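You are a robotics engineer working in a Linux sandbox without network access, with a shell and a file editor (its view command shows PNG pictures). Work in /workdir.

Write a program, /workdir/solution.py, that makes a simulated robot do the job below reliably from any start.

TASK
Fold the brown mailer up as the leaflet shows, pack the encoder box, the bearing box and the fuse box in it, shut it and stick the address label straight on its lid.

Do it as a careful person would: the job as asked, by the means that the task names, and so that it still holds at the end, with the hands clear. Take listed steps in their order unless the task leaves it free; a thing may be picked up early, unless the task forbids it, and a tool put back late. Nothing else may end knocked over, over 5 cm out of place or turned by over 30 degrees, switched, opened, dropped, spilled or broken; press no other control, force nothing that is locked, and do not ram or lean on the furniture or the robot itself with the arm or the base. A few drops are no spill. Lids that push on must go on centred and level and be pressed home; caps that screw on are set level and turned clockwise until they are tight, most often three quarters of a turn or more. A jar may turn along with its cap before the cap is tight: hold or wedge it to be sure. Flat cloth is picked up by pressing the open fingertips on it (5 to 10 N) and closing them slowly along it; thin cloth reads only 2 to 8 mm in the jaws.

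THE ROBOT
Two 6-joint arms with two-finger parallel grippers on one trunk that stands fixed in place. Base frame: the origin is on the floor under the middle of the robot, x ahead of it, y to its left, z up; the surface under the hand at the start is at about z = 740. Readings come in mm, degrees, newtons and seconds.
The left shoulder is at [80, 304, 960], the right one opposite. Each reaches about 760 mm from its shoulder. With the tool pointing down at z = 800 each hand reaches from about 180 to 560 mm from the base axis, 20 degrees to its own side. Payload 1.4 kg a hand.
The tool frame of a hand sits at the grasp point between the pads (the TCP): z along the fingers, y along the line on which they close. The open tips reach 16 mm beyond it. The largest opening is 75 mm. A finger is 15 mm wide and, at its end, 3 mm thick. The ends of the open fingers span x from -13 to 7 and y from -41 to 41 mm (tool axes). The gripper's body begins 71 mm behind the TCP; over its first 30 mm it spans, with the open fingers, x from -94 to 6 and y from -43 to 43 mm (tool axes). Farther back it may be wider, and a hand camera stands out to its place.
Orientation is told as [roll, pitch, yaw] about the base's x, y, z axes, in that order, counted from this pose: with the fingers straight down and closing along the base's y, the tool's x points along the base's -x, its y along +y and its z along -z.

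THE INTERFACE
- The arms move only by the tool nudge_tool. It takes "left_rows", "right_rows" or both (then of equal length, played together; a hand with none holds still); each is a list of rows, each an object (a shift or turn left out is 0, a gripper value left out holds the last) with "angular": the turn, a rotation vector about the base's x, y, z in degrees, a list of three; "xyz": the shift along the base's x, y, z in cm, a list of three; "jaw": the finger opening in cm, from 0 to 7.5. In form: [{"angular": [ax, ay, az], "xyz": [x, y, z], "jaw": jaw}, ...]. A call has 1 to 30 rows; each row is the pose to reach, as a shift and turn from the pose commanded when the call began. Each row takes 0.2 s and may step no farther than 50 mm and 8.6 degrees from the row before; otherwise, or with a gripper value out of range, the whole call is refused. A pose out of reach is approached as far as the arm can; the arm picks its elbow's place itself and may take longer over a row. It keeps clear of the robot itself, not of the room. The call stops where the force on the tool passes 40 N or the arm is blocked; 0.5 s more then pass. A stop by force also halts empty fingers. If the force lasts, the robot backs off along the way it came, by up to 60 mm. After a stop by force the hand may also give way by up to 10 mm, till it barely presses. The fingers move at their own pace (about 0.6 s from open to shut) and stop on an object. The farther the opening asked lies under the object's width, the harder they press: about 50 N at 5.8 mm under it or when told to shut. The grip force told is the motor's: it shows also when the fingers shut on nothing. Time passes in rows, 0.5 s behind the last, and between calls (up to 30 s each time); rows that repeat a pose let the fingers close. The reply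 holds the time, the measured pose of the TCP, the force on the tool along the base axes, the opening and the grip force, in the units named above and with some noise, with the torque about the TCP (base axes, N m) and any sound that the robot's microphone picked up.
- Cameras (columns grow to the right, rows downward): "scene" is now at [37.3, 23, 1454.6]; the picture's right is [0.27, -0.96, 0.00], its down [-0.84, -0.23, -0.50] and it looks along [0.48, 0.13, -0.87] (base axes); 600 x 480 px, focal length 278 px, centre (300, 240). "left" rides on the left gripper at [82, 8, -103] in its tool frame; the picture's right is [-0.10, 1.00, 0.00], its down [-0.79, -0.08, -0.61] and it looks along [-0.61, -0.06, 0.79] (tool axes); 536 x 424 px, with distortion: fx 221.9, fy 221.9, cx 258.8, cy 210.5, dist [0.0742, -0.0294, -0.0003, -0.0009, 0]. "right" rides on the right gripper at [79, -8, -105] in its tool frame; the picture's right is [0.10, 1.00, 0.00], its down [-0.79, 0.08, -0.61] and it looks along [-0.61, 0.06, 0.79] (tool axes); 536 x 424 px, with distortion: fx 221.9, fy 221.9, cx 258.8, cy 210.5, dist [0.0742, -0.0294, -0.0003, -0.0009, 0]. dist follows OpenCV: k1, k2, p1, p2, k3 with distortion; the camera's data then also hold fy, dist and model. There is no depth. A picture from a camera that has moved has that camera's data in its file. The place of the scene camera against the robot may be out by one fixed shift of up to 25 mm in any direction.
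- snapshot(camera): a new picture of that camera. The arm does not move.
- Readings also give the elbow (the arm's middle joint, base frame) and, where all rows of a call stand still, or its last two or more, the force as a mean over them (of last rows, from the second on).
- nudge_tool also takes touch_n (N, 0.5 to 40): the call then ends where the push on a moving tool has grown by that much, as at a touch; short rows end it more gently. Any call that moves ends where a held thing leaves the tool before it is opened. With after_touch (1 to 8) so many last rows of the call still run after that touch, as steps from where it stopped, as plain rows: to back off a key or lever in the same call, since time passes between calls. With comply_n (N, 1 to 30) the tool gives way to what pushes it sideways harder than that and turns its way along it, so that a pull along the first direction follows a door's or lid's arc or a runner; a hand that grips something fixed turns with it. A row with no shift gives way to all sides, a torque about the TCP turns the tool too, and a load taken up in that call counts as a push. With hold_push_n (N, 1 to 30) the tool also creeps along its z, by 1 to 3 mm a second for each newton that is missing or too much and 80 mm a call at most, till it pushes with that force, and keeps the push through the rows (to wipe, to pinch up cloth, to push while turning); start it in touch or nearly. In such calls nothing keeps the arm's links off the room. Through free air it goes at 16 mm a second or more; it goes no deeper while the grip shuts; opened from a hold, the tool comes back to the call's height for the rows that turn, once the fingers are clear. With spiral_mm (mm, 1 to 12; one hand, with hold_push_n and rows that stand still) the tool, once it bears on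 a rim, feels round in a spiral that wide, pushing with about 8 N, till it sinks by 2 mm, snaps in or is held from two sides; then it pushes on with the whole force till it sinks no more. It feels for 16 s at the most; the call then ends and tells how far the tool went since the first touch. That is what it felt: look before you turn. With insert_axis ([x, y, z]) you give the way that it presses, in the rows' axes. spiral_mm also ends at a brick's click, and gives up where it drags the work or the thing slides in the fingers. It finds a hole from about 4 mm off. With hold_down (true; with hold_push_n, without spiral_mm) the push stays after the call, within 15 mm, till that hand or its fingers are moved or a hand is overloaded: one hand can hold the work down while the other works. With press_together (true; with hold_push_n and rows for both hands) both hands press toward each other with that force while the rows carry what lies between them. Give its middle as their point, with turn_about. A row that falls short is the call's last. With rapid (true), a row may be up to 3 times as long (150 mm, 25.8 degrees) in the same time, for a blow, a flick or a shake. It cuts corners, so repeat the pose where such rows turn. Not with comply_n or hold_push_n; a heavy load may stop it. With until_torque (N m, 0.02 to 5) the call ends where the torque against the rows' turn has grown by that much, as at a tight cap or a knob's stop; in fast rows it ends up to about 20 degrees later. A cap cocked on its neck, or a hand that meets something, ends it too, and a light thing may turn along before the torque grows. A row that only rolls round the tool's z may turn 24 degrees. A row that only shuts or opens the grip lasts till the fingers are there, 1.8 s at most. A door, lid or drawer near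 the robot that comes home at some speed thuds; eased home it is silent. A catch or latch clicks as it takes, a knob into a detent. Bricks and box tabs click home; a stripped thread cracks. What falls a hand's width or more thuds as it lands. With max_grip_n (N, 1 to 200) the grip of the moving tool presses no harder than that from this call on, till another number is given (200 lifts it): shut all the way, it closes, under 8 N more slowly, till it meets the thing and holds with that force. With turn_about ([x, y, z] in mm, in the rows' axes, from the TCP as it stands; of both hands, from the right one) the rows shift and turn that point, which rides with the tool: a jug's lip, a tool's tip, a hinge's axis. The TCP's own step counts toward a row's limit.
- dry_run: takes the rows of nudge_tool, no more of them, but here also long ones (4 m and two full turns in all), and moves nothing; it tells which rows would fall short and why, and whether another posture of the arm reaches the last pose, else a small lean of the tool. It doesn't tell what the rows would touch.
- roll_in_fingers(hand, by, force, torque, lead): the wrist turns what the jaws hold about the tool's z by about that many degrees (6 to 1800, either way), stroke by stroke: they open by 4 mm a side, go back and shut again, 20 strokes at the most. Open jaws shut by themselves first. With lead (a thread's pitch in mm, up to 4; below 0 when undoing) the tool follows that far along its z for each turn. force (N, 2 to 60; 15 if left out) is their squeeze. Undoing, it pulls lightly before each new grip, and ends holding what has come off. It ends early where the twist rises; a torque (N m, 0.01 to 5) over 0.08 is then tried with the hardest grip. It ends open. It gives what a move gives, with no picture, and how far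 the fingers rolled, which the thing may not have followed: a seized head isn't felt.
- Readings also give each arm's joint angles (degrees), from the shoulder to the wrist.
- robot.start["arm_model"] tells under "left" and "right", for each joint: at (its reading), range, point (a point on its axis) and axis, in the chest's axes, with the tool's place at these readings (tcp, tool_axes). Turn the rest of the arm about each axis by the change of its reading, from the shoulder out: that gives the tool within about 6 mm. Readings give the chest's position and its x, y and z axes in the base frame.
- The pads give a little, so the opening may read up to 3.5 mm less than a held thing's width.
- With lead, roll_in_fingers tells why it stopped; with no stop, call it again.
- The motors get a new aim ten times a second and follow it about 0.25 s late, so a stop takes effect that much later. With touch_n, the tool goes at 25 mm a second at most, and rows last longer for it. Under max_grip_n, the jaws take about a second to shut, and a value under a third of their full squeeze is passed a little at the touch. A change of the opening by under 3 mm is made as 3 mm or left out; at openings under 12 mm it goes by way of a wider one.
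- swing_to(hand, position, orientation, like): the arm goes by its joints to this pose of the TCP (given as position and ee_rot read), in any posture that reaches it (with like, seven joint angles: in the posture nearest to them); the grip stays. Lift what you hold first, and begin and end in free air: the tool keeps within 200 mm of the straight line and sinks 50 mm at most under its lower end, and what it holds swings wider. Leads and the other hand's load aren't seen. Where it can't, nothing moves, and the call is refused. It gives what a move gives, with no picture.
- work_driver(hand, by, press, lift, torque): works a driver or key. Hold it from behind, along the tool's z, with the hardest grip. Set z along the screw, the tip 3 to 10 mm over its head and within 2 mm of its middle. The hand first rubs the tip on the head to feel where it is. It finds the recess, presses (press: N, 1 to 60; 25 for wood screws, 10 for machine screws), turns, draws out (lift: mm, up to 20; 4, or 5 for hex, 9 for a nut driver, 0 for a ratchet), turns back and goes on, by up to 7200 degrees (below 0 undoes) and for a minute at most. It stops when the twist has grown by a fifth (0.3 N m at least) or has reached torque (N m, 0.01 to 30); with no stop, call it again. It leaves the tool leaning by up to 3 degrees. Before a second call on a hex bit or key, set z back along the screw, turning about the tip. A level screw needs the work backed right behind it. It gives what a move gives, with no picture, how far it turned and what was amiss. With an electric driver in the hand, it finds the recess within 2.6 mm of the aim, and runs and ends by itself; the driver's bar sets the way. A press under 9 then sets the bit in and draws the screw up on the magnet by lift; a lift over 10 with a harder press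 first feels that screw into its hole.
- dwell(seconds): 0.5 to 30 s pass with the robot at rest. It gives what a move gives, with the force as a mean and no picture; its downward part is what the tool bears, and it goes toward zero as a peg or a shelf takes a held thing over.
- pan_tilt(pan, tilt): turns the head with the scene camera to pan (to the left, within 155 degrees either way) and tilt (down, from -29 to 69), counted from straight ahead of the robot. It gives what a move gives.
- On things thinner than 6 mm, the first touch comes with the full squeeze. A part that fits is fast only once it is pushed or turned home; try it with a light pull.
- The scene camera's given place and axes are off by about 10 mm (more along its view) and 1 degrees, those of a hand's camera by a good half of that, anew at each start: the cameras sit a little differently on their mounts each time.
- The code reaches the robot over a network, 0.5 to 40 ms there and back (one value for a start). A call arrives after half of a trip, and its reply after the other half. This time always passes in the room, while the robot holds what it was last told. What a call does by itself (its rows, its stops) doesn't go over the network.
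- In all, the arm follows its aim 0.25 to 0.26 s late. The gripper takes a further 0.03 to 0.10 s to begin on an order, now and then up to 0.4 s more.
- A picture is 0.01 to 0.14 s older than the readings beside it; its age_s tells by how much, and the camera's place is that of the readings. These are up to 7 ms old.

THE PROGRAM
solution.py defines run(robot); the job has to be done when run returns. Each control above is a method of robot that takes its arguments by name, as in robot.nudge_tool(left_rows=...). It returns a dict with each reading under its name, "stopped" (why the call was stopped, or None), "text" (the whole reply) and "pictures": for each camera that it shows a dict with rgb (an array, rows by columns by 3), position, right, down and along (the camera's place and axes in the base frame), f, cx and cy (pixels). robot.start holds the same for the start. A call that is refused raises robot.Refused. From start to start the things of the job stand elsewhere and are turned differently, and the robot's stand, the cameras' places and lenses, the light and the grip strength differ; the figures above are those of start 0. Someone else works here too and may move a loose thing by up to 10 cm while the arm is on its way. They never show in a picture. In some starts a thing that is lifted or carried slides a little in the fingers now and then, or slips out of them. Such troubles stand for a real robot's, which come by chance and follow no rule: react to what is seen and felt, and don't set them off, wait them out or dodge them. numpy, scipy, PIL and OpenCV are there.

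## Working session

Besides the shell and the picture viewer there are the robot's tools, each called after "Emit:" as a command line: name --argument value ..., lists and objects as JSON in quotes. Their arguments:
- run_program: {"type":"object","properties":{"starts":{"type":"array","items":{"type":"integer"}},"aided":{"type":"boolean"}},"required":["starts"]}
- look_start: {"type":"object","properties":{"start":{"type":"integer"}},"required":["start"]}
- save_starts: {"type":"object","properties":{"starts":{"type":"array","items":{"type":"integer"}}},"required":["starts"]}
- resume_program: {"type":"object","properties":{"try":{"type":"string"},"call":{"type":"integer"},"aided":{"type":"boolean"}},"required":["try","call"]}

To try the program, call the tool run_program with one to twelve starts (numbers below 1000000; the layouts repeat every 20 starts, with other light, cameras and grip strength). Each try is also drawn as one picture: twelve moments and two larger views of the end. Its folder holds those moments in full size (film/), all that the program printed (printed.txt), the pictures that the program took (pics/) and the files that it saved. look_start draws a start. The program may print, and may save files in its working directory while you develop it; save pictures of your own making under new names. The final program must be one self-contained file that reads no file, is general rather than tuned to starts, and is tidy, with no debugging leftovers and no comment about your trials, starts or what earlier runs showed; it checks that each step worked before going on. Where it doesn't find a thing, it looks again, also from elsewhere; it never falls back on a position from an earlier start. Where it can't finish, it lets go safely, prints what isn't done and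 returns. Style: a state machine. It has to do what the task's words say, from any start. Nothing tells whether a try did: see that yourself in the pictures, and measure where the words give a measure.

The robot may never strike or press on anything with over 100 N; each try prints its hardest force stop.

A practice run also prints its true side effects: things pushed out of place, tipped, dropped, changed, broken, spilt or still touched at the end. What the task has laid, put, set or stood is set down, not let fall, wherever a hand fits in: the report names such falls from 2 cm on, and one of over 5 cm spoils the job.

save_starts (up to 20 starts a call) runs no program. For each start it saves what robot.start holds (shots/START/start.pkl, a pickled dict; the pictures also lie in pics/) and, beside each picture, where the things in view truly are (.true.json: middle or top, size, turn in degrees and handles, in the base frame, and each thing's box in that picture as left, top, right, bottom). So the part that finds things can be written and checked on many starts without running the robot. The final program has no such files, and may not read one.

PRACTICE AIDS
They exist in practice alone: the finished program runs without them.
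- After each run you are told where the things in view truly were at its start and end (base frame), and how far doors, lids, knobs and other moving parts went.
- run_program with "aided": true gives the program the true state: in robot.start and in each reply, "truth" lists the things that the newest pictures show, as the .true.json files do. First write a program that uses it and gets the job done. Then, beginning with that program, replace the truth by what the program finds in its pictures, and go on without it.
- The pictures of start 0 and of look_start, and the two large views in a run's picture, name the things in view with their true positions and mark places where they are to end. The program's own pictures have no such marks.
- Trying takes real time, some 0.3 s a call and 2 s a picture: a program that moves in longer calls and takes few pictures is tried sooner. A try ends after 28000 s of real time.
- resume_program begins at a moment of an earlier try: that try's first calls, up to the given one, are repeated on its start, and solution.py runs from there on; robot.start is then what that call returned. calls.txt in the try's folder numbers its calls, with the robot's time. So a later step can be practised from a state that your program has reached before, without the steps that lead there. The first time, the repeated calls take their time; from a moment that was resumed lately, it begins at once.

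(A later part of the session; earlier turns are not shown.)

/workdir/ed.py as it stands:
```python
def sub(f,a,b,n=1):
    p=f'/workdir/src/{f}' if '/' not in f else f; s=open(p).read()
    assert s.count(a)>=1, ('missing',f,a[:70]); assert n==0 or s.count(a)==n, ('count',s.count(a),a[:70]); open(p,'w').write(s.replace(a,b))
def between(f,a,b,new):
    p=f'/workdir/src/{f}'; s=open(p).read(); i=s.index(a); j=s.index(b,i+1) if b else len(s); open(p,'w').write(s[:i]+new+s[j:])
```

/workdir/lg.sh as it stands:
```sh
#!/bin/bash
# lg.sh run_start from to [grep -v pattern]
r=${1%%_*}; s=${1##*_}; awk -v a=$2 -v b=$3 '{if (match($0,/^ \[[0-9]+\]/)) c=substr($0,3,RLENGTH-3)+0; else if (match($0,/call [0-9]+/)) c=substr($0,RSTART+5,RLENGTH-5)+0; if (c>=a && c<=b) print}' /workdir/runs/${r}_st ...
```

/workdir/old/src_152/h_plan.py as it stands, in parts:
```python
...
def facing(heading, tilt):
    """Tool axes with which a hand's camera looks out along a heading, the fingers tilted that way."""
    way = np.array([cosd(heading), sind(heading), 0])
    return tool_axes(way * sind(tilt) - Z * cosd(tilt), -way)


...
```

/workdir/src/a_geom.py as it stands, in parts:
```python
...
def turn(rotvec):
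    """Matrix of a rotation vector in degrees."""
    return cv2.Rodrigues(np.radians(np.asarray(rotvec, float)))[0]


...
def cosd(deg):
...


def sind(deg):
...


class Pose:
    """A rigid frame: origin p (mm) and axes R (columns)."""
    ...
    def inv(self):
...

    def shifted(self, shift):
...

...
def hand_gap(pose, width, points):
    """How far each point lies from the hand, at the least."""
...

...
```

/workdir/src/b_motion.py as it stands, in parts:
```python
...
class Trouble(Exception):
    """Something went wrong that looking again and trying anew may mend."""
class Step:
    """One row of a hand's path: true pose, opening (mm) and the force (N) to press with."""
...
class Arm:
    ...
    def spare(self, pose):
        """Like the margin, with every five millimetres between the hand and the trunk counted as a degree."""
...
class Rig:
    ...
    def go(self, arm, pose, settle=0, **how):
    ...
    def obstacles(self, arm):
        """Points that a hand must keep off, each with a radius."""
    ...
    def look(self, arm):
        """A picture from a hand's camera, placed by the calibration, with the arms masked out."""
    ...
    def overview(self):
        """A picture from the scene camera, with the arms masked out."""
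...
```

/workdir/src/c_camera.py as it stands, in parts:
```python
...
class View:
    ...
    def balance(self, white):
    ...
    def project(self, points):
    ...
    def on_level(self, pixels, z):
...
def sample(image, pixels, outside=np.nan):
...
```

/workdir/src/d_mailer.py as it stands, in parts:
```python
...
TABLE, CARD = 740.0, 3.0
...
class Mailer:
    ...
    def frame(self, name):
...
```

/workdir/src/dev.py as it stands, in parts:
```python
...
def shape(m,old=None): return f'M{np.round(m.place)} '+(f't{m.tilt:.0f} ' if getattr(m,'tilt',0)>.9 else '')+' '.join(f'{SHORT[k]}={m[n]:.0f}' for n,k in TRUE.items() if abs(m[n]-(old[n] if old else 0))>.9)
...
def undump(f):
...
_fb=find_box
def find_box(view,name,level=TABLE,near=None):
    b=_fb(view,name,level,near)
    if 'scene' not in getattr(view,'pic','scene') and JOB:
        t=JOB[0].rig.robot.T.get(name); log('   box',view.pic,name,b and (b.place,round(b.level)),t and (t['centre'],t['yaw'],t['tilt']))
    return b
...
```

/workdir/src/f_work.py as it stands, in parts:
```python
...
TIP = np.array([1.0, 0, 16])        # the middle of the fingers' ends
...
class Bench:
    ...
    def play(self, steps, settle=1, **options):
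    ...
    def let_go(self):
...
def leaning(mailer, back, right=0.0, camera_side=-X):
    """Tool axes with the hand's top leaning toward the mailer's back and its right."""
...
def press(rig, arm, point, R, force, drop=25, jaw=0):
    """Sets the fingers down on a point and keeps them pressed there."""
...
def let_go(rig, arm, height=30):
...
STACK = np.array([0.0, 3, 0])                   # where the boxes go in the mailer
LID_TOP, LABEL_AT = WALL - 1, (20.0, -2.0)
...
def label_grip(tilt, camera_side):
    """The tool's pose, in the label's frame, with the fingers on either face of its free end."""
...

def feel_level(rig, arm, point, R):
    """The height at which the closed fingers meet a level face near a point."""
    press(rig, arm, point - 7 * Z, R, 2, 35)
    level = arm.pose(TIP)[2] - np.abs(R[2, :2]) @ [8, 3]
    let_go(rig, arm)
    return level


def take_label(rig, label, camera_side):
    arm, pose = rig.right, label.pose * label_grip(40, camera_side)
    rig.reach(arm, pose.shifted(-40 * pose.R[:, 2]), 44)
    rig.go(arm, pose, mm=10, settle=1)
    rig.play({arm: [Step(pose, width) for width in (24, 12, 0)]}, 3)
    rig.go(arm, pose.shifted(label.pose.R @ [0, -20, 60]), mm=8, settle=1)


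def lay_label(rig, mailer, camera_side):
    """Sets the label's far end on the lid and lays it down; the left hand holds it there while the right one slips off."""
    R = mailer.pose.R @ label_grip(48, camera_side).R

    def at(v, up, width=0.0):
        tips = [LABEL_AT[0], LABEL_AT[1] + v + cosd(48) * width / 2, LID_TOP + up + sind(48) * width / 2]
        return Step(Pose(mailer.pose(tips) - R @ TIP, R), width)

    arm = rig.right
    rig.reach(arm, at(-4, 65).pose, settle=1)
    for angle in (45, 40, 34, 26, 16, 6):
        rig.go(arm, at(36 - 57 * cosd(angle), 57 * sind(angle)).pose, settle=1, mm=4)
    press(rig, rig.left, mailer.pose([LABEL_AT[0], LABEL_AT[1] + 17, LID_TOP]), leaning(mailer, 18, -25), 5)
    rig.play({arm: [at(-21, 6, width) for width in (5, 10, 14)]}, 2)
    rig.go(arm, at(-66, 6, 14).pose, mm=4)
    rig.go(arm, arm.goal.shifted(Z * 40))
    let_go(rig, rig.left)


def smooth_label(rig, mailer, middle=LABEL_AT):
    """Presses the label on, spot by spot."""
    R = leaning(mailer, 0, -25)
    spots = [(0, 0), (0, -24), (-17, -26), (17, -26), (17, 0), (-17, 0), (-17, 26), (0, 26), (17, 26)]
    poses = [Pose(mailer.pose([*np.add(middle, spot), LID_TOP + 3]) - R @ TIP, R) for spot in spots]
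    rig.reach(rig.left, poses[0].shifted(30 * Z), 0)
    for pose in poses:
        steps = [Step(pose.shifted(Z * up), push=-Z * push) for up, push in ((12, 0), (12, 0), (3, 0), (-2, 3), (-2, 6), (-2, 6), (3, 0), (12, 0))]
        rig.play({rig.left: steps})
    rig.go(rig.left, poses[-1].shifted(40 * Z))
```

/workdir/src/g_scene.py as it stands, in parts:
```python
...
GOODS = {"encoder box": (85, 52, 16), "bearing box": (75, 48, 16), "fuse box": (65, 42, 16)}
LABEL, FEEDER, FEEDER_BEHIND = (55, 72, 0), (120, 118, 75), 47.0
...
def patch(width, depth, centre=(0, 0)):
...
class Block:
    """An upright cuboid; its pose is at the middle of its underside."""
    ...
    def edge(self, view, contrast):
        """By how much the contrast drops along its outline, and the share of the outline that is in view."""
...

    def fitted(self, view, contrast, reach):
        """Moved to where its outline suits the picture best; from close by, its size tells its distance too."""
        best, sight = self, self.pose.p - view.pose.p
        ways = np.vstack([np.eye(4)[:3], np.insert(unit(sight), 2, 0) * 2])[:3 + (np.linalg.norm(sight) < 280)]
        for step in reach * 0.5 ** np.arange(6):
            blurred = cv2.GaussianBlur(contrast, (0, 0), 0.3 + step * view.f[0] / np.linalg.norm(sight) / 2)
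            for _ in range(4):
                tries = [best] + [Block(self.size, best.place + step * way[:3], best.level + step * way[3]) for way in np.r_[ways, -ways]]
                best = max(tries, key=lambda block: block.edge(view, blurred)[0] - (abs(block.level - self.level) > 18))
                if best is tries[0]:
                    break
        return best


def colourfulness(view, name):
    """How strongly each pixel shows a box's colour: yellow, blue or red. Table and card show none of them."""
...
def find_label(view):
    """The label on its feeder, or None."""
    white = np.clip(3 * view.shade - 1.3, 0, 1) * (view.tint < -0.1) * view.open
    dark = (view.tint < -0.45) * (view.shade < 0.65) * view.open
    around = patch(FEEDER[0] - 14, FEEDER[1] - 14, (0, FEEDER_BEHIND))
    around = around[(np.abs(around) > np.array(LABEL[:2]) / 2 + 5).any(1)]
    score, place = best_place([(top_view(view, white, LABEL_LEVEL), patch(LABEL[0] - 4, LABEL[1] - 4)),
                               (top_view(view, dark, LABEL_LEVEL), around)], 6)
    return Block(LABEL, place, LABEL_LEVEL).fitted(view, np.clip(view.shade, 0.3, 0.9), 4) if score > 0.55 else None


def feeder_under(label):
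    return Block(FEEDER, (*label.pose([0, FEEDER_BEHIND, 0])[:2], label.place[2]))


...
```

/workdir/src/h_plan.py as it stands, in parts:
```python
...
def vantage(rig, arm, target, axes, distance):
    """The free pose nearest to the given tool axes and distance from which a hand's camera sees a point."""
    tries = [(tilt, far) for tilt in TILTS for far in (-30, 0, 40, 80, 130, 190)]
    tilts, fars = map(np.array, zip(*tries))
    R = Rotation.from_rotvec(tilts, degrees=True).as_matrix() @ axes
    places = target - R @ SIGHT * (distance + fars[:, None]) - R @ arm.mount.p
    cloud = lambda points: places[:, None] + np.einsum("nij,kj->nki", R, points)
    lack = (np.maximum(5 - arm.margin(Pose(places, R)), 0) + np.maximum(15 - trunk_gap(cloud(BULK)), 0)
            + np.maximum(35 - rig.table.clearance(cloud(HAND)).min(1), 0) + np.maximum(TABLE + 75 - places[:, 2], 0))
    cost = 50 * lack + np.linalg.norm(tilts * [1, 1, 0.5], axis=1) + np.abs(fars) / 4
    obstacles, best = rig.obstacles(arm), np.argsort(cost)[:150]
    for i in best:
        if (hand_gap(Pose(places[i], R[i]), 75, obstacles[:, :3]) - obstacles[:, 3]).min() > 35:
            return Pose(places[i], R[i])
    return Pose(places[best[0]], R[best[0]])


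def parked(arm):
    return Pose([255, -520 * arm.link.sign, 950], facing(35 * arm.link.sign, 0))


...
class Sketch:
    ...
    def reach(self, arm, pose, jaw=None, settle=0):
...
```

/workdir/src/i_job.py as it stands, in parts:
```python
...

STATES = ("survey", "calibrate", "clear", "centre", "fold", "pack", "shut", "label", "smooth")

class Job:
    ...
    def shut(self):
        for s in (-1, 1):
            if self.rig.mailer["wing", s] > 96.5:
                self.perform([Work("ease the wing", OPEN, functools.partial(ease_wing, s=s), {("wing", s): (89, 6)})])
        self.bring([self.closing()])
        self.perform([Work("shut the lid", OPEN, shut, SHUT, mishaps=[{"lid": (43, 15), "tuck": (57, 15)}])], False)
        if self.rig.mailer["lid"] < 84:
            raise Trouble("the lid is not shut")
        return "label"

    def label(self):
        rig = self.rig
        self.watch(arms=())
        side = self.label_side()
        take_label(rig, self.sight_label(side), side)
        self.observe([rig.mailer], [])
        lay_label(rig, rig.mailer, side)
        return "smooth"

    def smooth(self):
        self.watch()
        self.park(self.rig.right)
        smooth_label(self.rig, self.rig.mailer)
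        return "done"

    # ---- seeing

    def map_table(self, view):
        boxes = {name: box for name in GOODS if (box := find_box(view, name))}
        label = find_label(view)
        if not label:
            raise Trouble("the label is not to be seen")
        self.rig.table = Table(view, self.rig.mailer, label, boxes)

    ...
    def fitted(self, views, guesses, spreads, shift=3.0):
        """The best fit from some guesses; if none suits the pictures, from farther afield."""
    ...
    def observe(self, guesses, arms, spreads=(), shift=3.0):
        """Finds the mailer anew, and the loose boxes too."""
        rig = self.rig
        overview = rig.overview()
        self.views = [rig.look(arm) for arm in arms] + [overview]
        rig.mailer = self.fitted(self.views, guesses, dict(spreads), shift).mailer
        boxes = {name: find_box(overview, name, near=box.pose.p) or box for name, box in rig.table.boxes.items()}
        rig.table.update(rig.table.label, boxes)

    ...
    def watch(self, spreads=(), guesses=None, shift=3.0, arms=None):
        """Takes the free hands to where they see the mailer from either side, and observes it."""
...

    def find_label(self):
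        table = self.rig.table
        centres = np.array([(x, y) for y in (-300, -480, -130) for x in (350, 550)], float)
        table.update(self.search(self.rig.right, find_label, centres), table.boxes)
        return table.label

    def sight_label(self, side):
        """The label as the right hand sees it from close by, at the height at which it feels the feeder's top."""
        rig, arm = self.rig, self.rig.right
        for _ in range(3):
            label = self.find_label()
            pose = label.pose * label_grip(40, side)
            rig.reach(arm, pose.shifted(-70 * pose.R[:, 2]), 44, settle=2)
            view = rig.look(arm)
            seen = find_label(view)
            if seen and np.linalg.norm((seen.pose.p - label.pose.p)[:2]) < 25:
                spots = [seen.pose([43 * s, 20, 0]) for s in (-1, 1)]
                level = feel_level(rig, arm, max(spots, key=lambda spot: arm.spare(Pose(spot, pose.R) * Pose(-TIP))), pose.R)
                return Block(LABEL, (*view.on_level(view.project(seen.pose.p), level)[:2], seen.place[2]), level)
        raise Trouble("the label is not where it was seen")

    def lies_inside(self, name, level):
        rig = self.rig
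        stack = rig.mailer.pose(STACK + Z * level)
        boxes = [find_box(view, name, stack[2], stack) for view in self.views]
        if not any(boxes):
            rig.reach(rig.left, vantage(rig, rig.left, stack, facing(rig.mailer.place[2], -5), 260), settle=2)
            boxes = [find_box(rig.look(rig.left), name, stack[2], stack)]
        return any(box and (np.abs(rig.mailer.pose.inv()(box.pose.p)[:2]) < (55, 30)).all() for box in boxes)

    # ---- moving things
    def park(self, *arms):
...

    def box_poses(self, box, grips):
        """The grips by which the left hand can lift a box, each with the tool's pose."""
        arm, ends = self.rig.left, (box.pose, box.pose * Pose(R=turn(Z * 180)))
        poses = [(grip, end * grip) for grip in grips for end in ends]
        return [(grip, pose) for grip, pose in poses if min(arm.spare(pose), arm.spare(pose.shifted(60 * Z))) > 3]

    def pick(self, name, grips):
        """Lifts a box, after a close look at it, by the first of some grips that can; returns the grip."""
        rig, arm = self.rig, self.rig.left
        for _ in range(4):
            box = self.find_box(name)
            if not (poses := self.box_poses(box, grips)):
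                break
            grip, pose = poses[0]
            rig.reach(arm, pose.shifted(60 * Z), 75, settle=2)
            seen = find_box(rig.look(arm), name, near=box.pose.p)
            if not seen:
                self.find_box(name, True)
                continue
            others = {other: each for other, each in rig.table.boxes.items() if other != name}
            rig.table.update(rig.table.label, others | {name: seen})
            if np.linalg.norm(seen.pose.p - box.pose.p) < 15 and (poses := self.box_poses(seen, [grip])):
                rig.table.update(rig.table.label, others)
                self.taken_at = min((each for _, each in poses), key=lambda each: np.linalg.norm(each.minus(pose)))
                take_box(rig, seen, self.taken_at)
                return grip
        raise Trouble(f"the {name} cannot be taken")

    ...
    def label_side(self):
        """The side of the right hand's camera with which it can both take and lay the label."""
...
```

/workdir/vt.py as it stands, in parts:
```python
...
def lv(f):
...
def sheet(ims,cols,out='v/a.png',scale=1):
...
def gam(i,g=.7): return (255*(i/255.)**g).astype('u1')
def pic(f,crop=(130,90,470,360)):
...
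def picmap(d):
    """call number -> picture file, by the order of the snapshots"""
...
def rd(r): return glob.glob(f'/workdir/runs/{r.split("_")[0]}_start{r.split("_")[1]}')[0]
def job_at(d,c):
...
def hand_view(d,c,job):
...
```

```bash
cd /workdir; W=190 ./lg.sh 155_1 36 85 | head -50; echo; W=190 ./lg.sh 155_15 36 135 | head -90; W=200 ./lg.sh 155_12 36 60 | grep -i 'short\|route'
```

```text
== clear call 36 t=57 real=73 M[427 -65 126] 
 box 38_left encoder box (array([255.8, 374.1, 119.9]), 738) ([253.0, 381.0, 748.0], 120.0, 0)
 [39] take_box: l[461,-119,22] e[2,1,-2] w74.9 
 [40] take_box: l[460,-120,-1] e[1,0,-1] w74.9 
 [41] take_box: l[460,-121,0] e[1,-1,0] w58.1 
 [42] take_box: l[458,-121,0] e[-1,0,0] w51.4 
 [43] take_box: l[458,-124,40] e[-1,-4,0] w51.8 
 [45] leave_box: l[546,-227,1] e[-1,4,2] w51.8 
 [46] leave_box: l[548,-234,55] e[1,-3,1] w73.8 
 box 48_left bearing box (array([397.5, 296.6, 121.1]), 736) ([396.0, 306.0, 748.0], 122.0, 0)
 [49] take_box: l[318,-191,21] e[4,0,0] w73.8 
 [50] take_box: l[317,-193,-2] e[2,-2,0] w73.8 
 [51] take_box: l[315,-191,-3] e[1,0,0] w53.5 
 [52] take_box: l[315,-191,-3] e[1,0,0] w34.6 
!! TROUBLE clear the left hand holds 35 mm instead of 42 to 51
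 [53] free_hands: l[317,-193,67] e[-2,-2,0] w54.6 
 [58] SEE 3v 951/971 d[-3.6 -5.3 -0.7] 
== clear call 58 t=96 real=114 M[427 -65 126] 
 [63] press<pull_box: l[343,32,16] e[3,2,6] 
 [64] pull_box: l[327,-22,16] e[-1,1,6] 
 [65] let_go<pull_box: l[322,-27,45] e[-5,-4,-1] 
 box 69_left fuse box (array([247.1, 192.5, 60.4]), 743) ([248.0, 198.0, 748.0], 61.0, 0)
 [70] take_box: l[318,-6,28] e[2,1,0] w74.5 
 [71] take_box: l[318,-7,5] e[2,1,0] w74.5 
 [72] take_box: l[317,-8,5] e[0,0,0] w47.6 
 [73] take_box: l[318,-7,5] e[1,1,0] w41.6 
 [74] take_box: l[313,-11,46] e[-3,-2,1] w41.6 
 [76] leave_box: l[465,-318,6] e[-1,2,7] w41.6 
 [77] leave_box: l[466,-319,53] e[0,0,-1] w63.3 
 box 79_left bearing box (array([343.8, 254 , 129.5]), 735) ([342.0, 263.0, 748.0], 130.0, 0)
 [80] take_box: l[312,-123,21] e[1,0,0] w74.9 
 [81] take_box: l[313,-120,-3] e[2,2,0] w74.9 
 [82] take_box: l[311,-123,-2] e[0,-1,1] w53.9 
 [83] take_box: l[311,-123,-2] e[0,-1,1] w47.9 
 [84] take_box: l[310,-125,35] e[-1,-3,-2] w47.9 

== clear call 36 t=56 real=73 M[269 -53 -81] 
 box 38_left bearing box (array([229.9, 298.6, 141.2]), 737) ([231.0, 300.0, 748.0], -40.0, 0)
 box 40_left bearing box (array([232.2, 279.4, 50.3]), 734) ([231.0, 300.0, 748.0], -40.0, 0)
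 box 42_left bearing box (array([230.2, 299.8, 140.5]), 739) ([231.0, 300.0, 748.0], -40.0, 0)
 box 44_left bearing box (array([229.8, 298.6, 140.9]), 737) ([231.0, 300.0, 748.0], -40.0, 0)
!! TROUBLE clear the bearing box cannot be taken
 [45] free_hands: l[-351,26,130] e[0,0,0] w75.1 
 [50] SEE 3v 687/832 d[-0.8 0.3 0.8] 
== clear call 50 t=80 real=99 M[269 -53 -81] 
 box 52_left bearing box (array([232.4, 279.6, 50.4]), 733) ([231.0, 300.0, 748.0], -40.0, 0)
 box 54_left bearing box (array([230.2, 300 , 140.8]), 739) ([231.0, 300.0, 748.0], -40.0, 0)
 box 56_left bearing box (array([229.6, 298.5, 141 ]), 738) ([231.0, 300.0, 748.0], -40.0, 0)
 box 58_left bearing box (array([237.6, 292.1, 141.1]), 735) ([231.0, 300.0, 748.0], -40.0, 0)
 [59] take_box: l[-344,30,21] e[1,2,-1] w75.1 
 [60] take_box: l[-346,27,0] e[-1,-1,3] w75.1 
 [61] take_box: l[-346,27,0] e[-1,-1,3] w54.2 
 [62] take_box: l[-345,27,0] e[0,-1,3] w47.8 
 [63] take_box: l[-344,32,35] e[1,3,-2] w47.8 
 [65] leave_box: l[-551,123,1] e[-1,1,2] w47.8 
 [66] leave_box: l[-545,126,53] e[5,3,-1] w69.9 
 box 68_left fuse box (array([499.4, 291.6, 30.3]), 744) ([502.0, 292.0, 748.0], 30.0, 0)
 [69] take_box: l[-299,288,31] e[1,2,1] w74.8 
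 [70] take_box: l[-298,288,8] e[2,2,2] w74.8 
 [71] take_box: l[-298,289,7] e[1,2,1] w47.8 
 [72] take_box: l[-299,288,7] e[1,2,1] w41.5 
 [73] take_box: l[-298,286,46] e[2,-1,0] w41.5 
 [75] leave_box: l[-548,229,7] e[-2,1,8] w41.5 
 [76] leave_box: l[-547,227,53] e[0,-1,-1] w64.4 
 box 78_left encoder box (array([356.2, 210.7, 65.5]), 743) ([358.0, 211.0, 748.0], 65.0, 0)
 [79] take_box: l[-243,132,30] e[1,1,0] w75.1 
 [80] take_box: l[-243,133,6] e[1,1,1] w75.1 
 [81] take_box: l[-244,131,6] e[0,-1,0] w58.0 
 [82] take_box: l[-244,130,5] e[1,-1,0] w41.2 
!! TROUBLE clear the left hand holds 41 mm instead of 46 to 55
 [83] free_hands: l[-240,128,75] e[0,0,0] w61.2 
 [88] SEE 3v 689/830 d[-0.5 -0.3 0.7] 
 STOP 95 stopped in row 6 (right hand): the force on the tool passed its limit at 40 N (the readings are from after the stop); the commanded pose is now the measured one
 [95] press<feel_level: r[319,27,75] e[0,0,0] 
 [96] free_hands: r[305,13,137] e[-2,-2,-2] 
 resync right
 resync left
 [105] SEE 3v 700/847 d[-0.3 0.4 0.7] 
 [112] press<feel_level: r[317,29,72] e[0,-1,4] 
 [113] let_go<feel_level: r[316,36,107] e[-1,7,5] 
side 1 label [322 -387.7 -119.9] 813.4305769942328 true [318.0, -391.0, 815.0] -121.0
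 [115] take_label: r[327,-20,73] e[1,0,1] w44.1 
 [116] take_label: r[328,-15,78] e[2,5,6] w0.3 
 [117] take_label: r[313,-35,132] e[0,0,1] w0.3 
in hand label [4.1 -9.1 -14.1] y-0.0 t52 0.3
hover label [22.8 7 124 ] y0.0 t45
 ROUTE left penalty [0] ends [20 -28]
 SHORT 125 left hand out of reach, approached as far as the arm can: row 10 (row 10: the arm would meet the other arm; short by 9.0 mm and 7.0 degrees)
 [126] free_hands: r[-39,107,174] e[9,-12,-24] w0.3 
 resync left
 [133] SEE 3v 713/861 d[-0.4 0.1 0.8] 
 ROUTE right penalty [0] ends [20 -2027]
 ROUTE left penalty [0] ends [20 -24]
 SHORT 54 left hand out of reach, approached as far as the arm can: row 11 (row 11: the arm would meet the other arm; short by 8.0 mm and 6.0 degrees)
```

```bash
cd /workdir; python3 - <<'EOF'
from vt import *
d=rd('155_15'); pm=picmap(d)
sheet([pic(pm[k]) for k in (38,40,58)],3,scale=.8)
d=rd('155_1'); pm=picmap(d); ks=sorted(pm)[-7:]; print(ks)
sheet([pic(pm[k],(170,130,470,370)) for k in ks[1:]],3,'v/b.png',scale=.8)
EOF
```

```text
[99, 100, 102, 103, 105, 107, 109]
```

View /workdir/v/a.png

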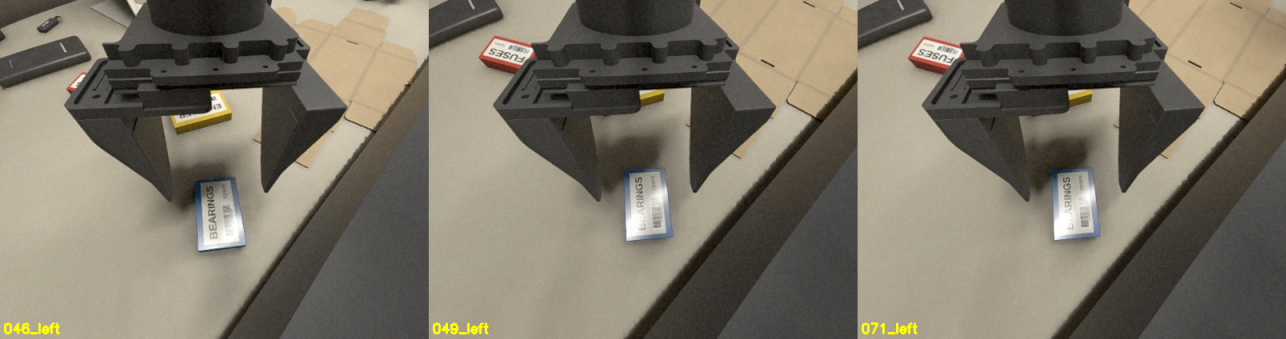

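View /workdir/v/b.png

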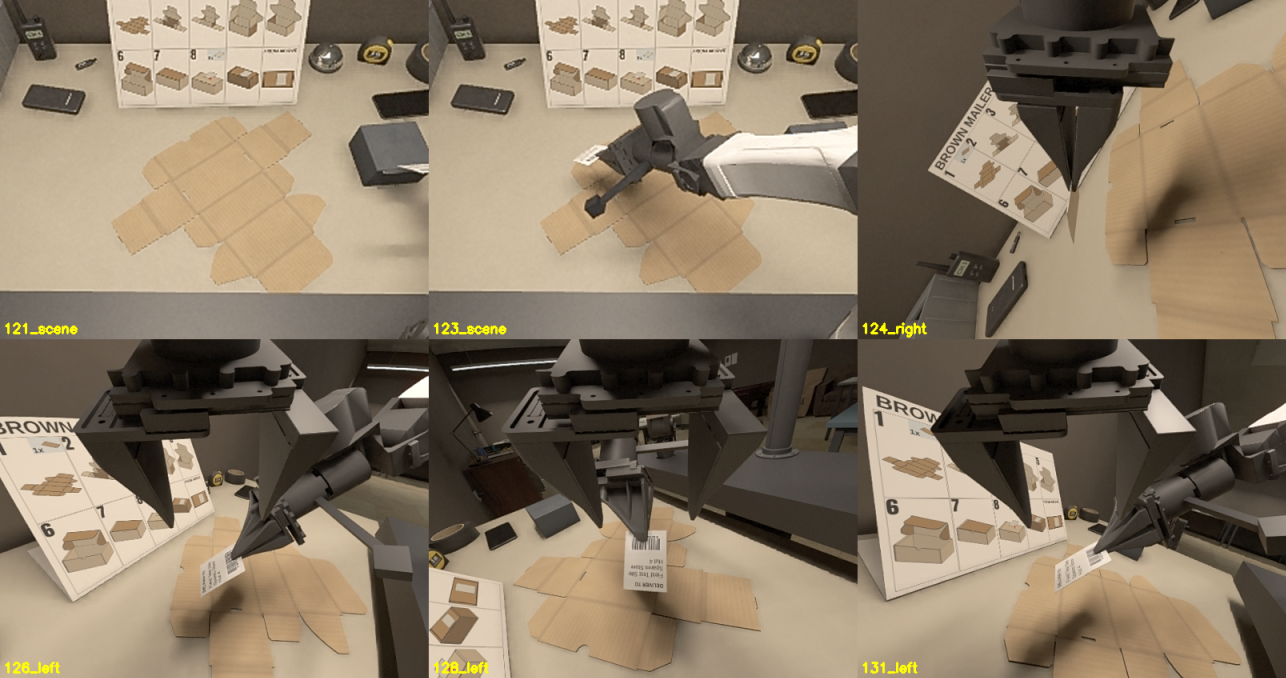

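```bash
cd /workdir; python3 - <<'EOF'
from ed import *
between('g_scene.py','def find_box','def find_label','''def find_box(view, name, near=None):
    """The box that a view shows best, or None; if it is expected somewhere, only near there and at that level."""
    size, contrast = GOODS[name], colourfulness(view, name) * view.open
    level, guesses = near.level if near else TABLE, [near.place] if near else []
    pixels = np.argwhere(contrast > 0.3)
    blobs = cv2.connectedComponents(cv2.dilate((contrast > 0.3).astype(np.uint8), np.ones((3, 3))))[1][tuple(pixels.T)]
    ground = view.on_level(pixels[:, ::-1], level + 0.7 * size[2])[:, :2].astype(np.float32) if len(pixels) else None
    for blob in np.nonzero(np.bincount(blobs) > 25)[0]:
        own = blobs == blob
        around = (np.linalg.norm(ground - ground[own].mean(0), axis=1) < size[0]) & (np.bincount(blobs)[blobs] > 12)
        for middle, extent, yaw in {cv2.minAreaRect(ground[chosen]) for chosen in (own, own | around)}:
            if 35 < max(extent) < 1.5 * size[0] and (not near or np.linalg.norm(middle - near.place[:2]) < 160):
                guesses += [(*middle, yaw), (*middle, yaw + 90)]
    sticker = patch(0.55 * size[0], 0.55 * size[1]) @ np.eye(3)[:2] + Z * size[2]

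    def merit(box):
        drop, seen = box.edge(view, contrast)
        white = sample(view.shade * (1 - contrast), view.project(box.pose(sticker)), 0)
        return drop * (seen > 0.55) * min(np.percentile(white, 75) / 0.6, 1)

    box = max((Block(size, guess, level).fitted(view, contrast, 6) for guess in guesses), key=merit, default=None)
    return box if box and merit(box) > 0.2 else None


''')
sub('i_job.py',"find_box(overview, name, near=box.pose.p) or box","find_box(overview, name, Block(box.size, box.place)) or box")
sub('i_job.py',"find_box(rig.look(arm), name, near=box.pose.p)","find_box(rig.look(arm), name, Block(box.size, box.place))")
between('i_job.py',"        stack = rig.mailer.pose(STACK","        return any(box and","""        stack = rig.mailer.pose(STACK + Z * level)
        expected = Block(GOODS[name], (*stack[:2], rig.mailer.place[2]), stack[2])
        boxes = [find_box(view, name, expected) for view in self.views]
        if not any(boxes):
            rig.reach(rig.left, vantage(rig, rig.left, stack, facing(rig.mailer.place[2], -5), 260), settle=2)
            boxes = [find_box(rig.look(rig.left), name, expected)]
""")
sub('dev.py',"""def find_box(view,name,level=TABLE,near=None):
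    b=_fb(view,name,level,near)""","""def find_box(view,name,near=None):
    b=_fb(view,name,near)""")
sub('i_job.py',"    def box_poses(self, box, grips):","    def box_poses(self, box, grips, spare=3.5):")
sub('i_job.py',"arm.spare(pose.shifted(60 * Z))) > 3]","arm.spare(pose.shifted(60 * Z))) > spare]")
sub('i_job.py',"self.box_poses(seen, [grip]))","self.box_poses(seen, [grip], 2))")
# vantage
between('h_plan.py',"    obstacles, best = rig.obstacles(arm)","def parked","""    obstacles, rooms = rig.obstacles(arm), {}
    for i in np.argsort(cost)[:600]:
        rooms[i] = (hand_gap(Pose(places[i], R[i]), 75, obstacles[:, :3]) - obstacles[:, 3]).min() - 10 * lack[i]
        if rooms[i] + 10 * lack[i] > 35:
            break
    best = max(rooms, key=lambda i: min(rooms[i], 35))
    return Pose(places[best], R[best])


""")
between('f_work.py','def feel_level','def smooth_label','''def feel_level(rig, arm, point, R):
    """The height at which the closed fingers meet a level face near a point."""
    pose = Pose(point - R @ TIP, R)
    rig.reach(arm, pose.shifted(40 * Z), 0)
    rig.go(arm, pose.shifted(16 * Z), settle=1, mm=8)
    lag = lambda: arm.pose.p[2] - arm.goal.p[2]
    free = lag()
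    while lag() < free + 5:
        if arm.goal.p[2] < pose.p[2] - 24:
            raise Trouble("the fingers feel nothing")
        rig.go(arm, arm.goal.shifted(-4 * Z), settle=1)
    level = arm.pose(TIP)[2] - np.abs(R[2, :2]) @ [8, 3]
    let_go(rig, arm)
    return level


def held_label(camera_side):
    """Where the label should be, in the axes of the tool that holds it; its weight bends it a little."""
    R = turn(X * 45).T @ label_grip(48, camera_side).R
    return Pose(TIP + R.T @ [0, 21, 0], (turn(X * 90) @ R).T)


def take_label(rig, label, camera_side):
    arm, pose = rig.right, label.pose * label_grip(40, camera_side)
    rig.reach(arm, pose.shifted(-40 * pose.R[:, 2]), 44)
    rig.go(arm, pose, mm=10, settle=1)
    rig.play({arm: [Step(pose, width) for width in (24, 12, 0)]}, 3)
    arm.load = held_label(camera_side)(Block(LABEL, (0, 0, 0), 0).corners)
    rig.go(arm, pose.shifted(label.pose.R @ [0, -20, 60]), mm=8, settle=1)


def over_lid(mailer, camera_side, v=-4, up=65, width=0.0):
    """The tool's pose with the lower finger's end over the label's place on the lid."""
    R = mailer.pose.R @ label_grip(48, camera_side).R
    tips = [LABEL_AT[0], LABEL_AT[1] + v + cosd(48) * width / 2, LID_TOP + up + sind(48) * width / 2]
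    return Pose(mailer.pose(tips) - R @ TIP, R)


def lay_label(rig, mailer, camera_side, mend=Pose()):
    """Sets the label's far end on the lid and lays it down; the left hand holds it there while the right one slips off.

    The mending pose, in the tool's axes, makes up for how the label really sits in the fingers."""
    arm, at = rig.right, lambda *where: over_lid(mailer, camera_side, *where) * mend
    rig.reach(arm, at(), settle=1)
    for angle in (45, 40, 34, 26, 16, 6):
        rig.go(arm, at(36 - 57 * cosd(angle), 57 * sind(angle)), settle=1, mm=4)
    arm.load = np.zeros((0, 3))
    press(rig, rig.left, mailer.pose([LABEL_AT[0], LABEL_AT[1] + 17, LID_TOP]), leaning(mailer, 18, -25), 5)
    rig.play({arm: [Step(at(-21, 6, width), width) for width in (5, 10, 14)]}, 2)
    rig.go(arm, at(-66, 6, 14), mm=4)
    rig.go(arm, arm.goal.shifted(Z * 40))
    let_go(rig, rig.left)


''')
between('f_work.py','def held_label','def take_label','''def held_label(camera_side):
    """Where the label should be, in the axes of the tool that holds it; its weight bends it a little."""
    R = label_grip(48, camera_side).R.T @ turn(-X * 45)
    return Pose(TIP + R @ [0, 21, 0], R)


''')
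sub('g_scene.py',"def feeder_under(label):",'''def find_label_near(view, frame):
    """The pose of the label within the plane of a frame at which it is expected, or None."""
    view = view.at(frame.inv() * view.pose)
    white = np.clip(0.45 - view.tint, 0, 0.8) * np.clip(2.5 * view.shade - 0.5, 0, 1)
    white = cv2.morphologyEx(white, cv2.MORPH_CLOSE, np.ones((5, 5)))
    inner = patch(LABEL[0] - 6, LABEL[1] - 6) @ np.eye(3)[:2]
    filled = lambda label: sample(white, view.project(label.pose(inner)), 0).mean()
    tries = [Block(LABEL, place, 0) for place in np.mgrid[-24:25:4, -24:25:4, -24:25:8].reshape(3, -1).T]
    label = max(tries, key=lambda label: filled(label) + label.edge(view, white)[0]).fitted(view, white, 4, False)
    return frame * label.pose if filled(label) > 0.45 and label.edge(view, white)[0] > 0.2 else None


def feeder_under(label):''')
sub('g_scene.py',"def fitted(self, view, contrast, reach):","def fitted(self, view, contrast, reach, ranging=True):")
sub('g_scene.py',"[:3 + (np.linalg.norm(sight) < 280)]","[:3 + (ranging and np.linalg.norm(sight) < 280)]")
sub('g_scene.py',"np.clip(view.shade, 0.3, 0.9), 4) if","np.clip(view.shade, 0.3, 0.9), 4, False) if")
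between('i_job.py','    def label(self):','    # ---- seeing','''    def peel(self):
        self.watch(arms=())
        self.label_hand = self.label_side()
        take_label(self.rig, self.sight_label(self.label_hand), self.label_hand)
        return "stick"

    def stick(self):
        """Sees how the label sits in the fingers and lays it on the lid."""
        rig, side = self.rig, self.label_hand
        if not len(rig.right.load):
            return "smooth"
        self.observe([rig.mailer], [])
        rig.reach(rig.right, over_lid(rig.mailer, side), settle=1)
        held = rig.right.pose * held_label(side)
        rig.reach(rig.left, vantage(rig, rig.left, held.p, facing(rig.mailer.place[2] - 50, 0), 230), 75, settle=2)
        seen = find_label_near(rig.look(rig.left), held)
        if not seen and self.tries["stick", self.fold_number, len(self.packed)] % 2:
            raise Trouble("the label is not seen in the fingers")
        if not seen and find_label(rig.overview()):
            rig.right.load = np.zeros((0, 3))
            return "peel"
        rig.go(rig.left, rig.left.goal.shifted(-50 * rig.left.goal.R[:, 2]))
        lay_label(rig, rig.mailer, side, held_label(side) * (seen or held).inv() * rig.right.pose)
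        return "smooth"

    def smooth(self):
        rig = self.rig
        self.watch()
        middle = rig.mailer.pose * Pose([*LABEL_AT, LID_TOP])
        seen = [pose for view in self.views if (pose := find_label_near(view, middle))]
        if not seen:
            raise Trouble("the label is not on the lid")
        self.park(rig.right)
        smooth_label(rig, rig.mailer, rig.mailer.pose.inv()(np.mean([pose.p for pose in seen], 0))[:2])
        return "done"

''')
sub('i_job.py','''"shut", "label", "smooth")''','''"shut", "peel", "stick", "smooth")''')
sub('i_job.py','''        return "label"''','''        return "peel"''')
sub('i_job.py',"rig.reach(arm, pose.shifted(-70 * pose.R[:, 2]), 44, settle=2)","rig.reach(arm, pose.shifted(-70 * pose.R[:, 2]), 60, settle=2)")
EOF
./mk.sh; cat > t23.py <<'EOF'
from t22 import *
def rv(d,v):
    w=lv(picmap(d)[int(v.pic.split('_')[0])]); w.balance(v.white); w.pose,w.doubt=v.pose,v.doubt; w.open=np.unpackbits(v.mask,axis=1)[:,:w.open.shape[1]].astype('f4'); return w
ims=[]
for s in (1,2,7):
    d=rd(f'155_{s}')
    for i in range(3):
        v,tool,side,fake,t=undump(f'{d}/lab{i}.pkl'); w=rv(d,v); held=tool*held_label(side); t0=time.time(); p=find_label_near(w,held)
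        print(s,i,'seen',p and ((held.inv()*p).p,round((held.inv()*p).yaw,1),fake.pose.inv()(p.p)),'nominal',fake.pose.inv()(held.p),'true',t and fake.pose.inv()(t['centre']),round(time.time()-t0,1))
        im=gam(w.rgb).copy(); im[w.open<1]//=2
        if p: cv2.polylines(im,[w.project(p(Block(LABEL,(0,0,0),0).corners[[0,2,6,4]])).round().astype('i4')],True,(0,255,0))
        ims.append(im[60:300,130:400])
sheet(ims,5)
d=rd('155_15'); job=job_at(d,38)
for c in (38,40,42,52,58):
    v,arm=hand_view(d,c,job); b=find_box(v,'bearing box'); b2=find_box(v,'bearing box',Block(GOODS['bearing box'],(234,296,138))); print(c,b and b.place,b2 and b2.place)
EOF
python3 t23.py
```

```text
1 0 seen (array([-3.9, -1.2,  0. ]), np.float64(-0.5), array([ 16.3,   8.1, 124.5])) nominal [ 20.2   8.9 123.6] true [ 15.   14.8 124. ] 0.2
1 1 seen (array([-3.1, -0.4,  0. ]), np.float64(-0.8), array([ 17. ,   9.2, 124.3])) nominal [ 20.1   9.5 124. ] true [ 14.3  15.4 124. ] 0.2
1 2 seen (array([-4. , -1.8,  0. ]), np.float64(-0.4), array([ 15.9,   8.9, 125.6])) nominal [ 19.9  10.1 124.3] true [ 14.3  15.4 124. ] 0.2
2 0 seen (array([-0.2, -1.9,  0. ]), np.float64(-1.0), array([ 14.4,   5.4, 121.8])) nominal [ 14.7   6.8 120.5] true [ 13.3   9.7 121. ] 0.2
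2 1 seen (array([-0.2, -1.5, -0. ]), np.float64(-0.2), array([ 14.3,   6.2, 121.9])) nominal [ 14.6   7.3 120.9] true [ 14.   10.5 121. ] 0.2
2 2 seen (array([3.2, 3. , 0. ]), np.float64(1.2), array([ 19.8,  10.2, 118.3])) nominal [ 16.6   8.  120.4] true [ 15.4  10.6 121. ] 0.2
7 0 seen (array([2. , 2.9, 0. ]), np.float64(-0.2), array([ 16.6,  10.7, 120.5])) nominal [ 14.6   8.7 122.6] true [ 14.   10.5 123. ] 0.2
7 1 seen (array([1.1, 0. , 0. ]), np.float64(0.6), array([ 15.4,   9.2, 122.9])) nominal [ 14.3   9.1 122.9] true [ 13.2  11.1 123. ] 0.2
7 2 seen (array([8., 8., 0.]), np.float64(0.5), array([ 23.7,  15.1, 116.2])) nominal [ 15.8   9.3 121.8] true [ 14.6  11.2 122. ] 0.2Traceback (most recent call last):
  File "/workdir/t23.py", line 16, in <module>
    v,arm=hand_view(d,c,job); b=find_box(v,'bearing box'); b2=find_box(v,'bearing box',Block(GOODS['bearing box'],(234,296,138))); print(c,b and b.place,b2 and b2.place)
          ~~~~~~~~~^^^^^^^^^
  File "/workdir/vt.py", line 37, in hand_view
    f=picmap(d)[c]; v=lv(f); side='left' if 'left' in f else 'right'; arm=job.rig.arms[side]; v.balance(arm.white)
                                                                          ^^^^^^^
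AttributeError: 'tuple' object has no attribute 'rig'
```

View /workdir/v/a.png

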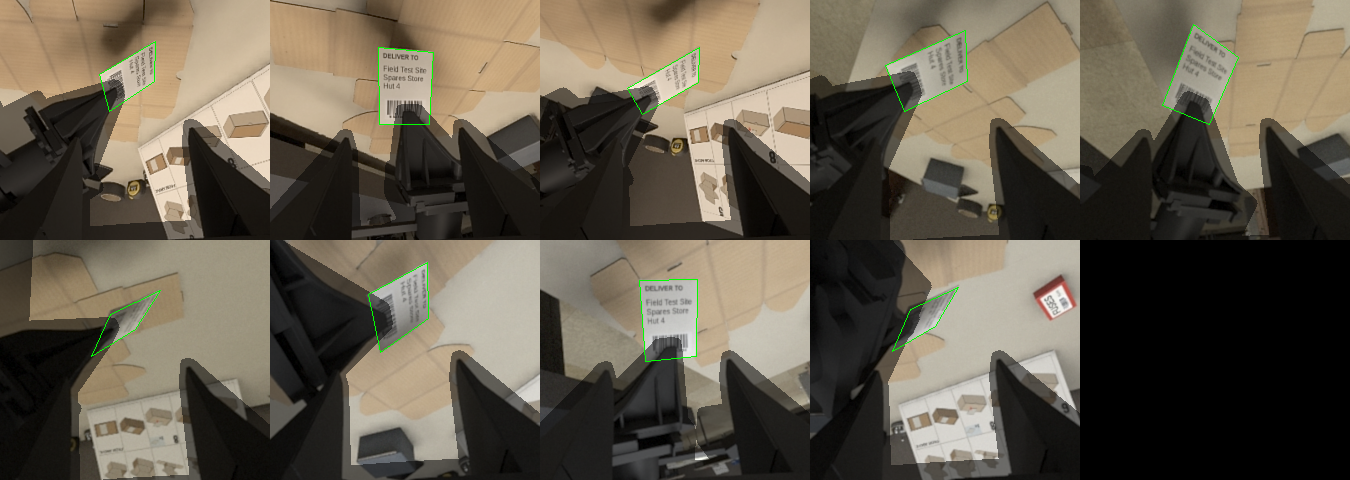

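```bash
cd /workdir && ls && wc -l src/*.py && cat exp.py && cat mk.sh && cat t23.py
```

```text
__pycache__
cal1.pkl
cal1.py
cal2.py
cal3.pkl
cal3.py
cal4.py
cal5.py
cam.py
ck.py
ed.py
exp.py
expbase.py
fake.py
fit0.py
fk.sh
kin.py
lay.py
lg.sh
lib0.py
mk.sh
old
p.sh
pics
runs
shots
solution.py
src
start0
t1.py
t10.py
t11.py
t12.py
t13.py
t14.py
t15.py
t16.py
t17.py
t18.py
t19.py
t2.py
t20.py
t21.py
t22.py
t23.py
t3.py
t4.py
t5.py
t6.py
t7.py
t8.py
t9.py
v
vt.py
   215 src/a_geom.py
   307 src/b_motion.py
    97 src/c_camera.py
   186 src/d_mailer.py
   157 src/dev.py
   147 src/e_fit.py
   555 src/f_work.py
   191 src/g_scene.py
   318 src/h_plan.py
   516 src/i_job.py
  2689 total
Job.MOST_TRIES=3
DEV.update(stop='fold6')
#!/bin/bash
cd /workdir; cat src/[a-z]_*.py src/dev.py ${1:-exp.py} > solution.py; python3 -m py_compile solution.py
from t22 import *
def rv(d,v):
    w=lv(picmap(d)[int(v.pic.split('_')[0])]); w.balance(v.white); w.pose,w.doubt=v.pose,v.doubt; w.open=np.unpackbits(v.mask,axis=1)[:,:w.open.shape[1]].astype('f4'); return w
ims=[]
for s in (1,2,7):
    d=rd(f'155_{s}')
    for i in range(3):
        v,tool,side,fake,t=undump(f'{d}/lab{i}.pkl'); w=rv(d,v); held=tool*held_label(side); t0=time.time(); p=find_label_near(w,held)
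        print(s,i,'seen',p and ((held.inv()*p).p,round((held.inv()*p).yaw,1),fake.pose.inv()(p.p)),'nominal',fake.pose.inv()(held.p),'true',t and fake.pose.inv()(t['centre']),round(time.time()-t0,1))
        im=gam(w.rgb).copy(); im[w.open<1]//=2
        if p: cv2.polylines(im,[w.project(p(Block(LABEL,(0,0,0),0).corners[[0,2,6,4]])).round().astype('i4')],True,(0,255,0))
        ims.append(im[60:300,130:400])
sheet(ims,5)
d=rd('155_15'); job=job_at(d,38)
for c in (38,40,42,52,58):
    v,arm=hand_view(d,c,job); b=find_box(v,'bearing box'); b2=find_box(v,'bearing box',Block(GOODS['bearing box'],(234,296,138))); print(c,b and b.place,b2 and b2.place)
```

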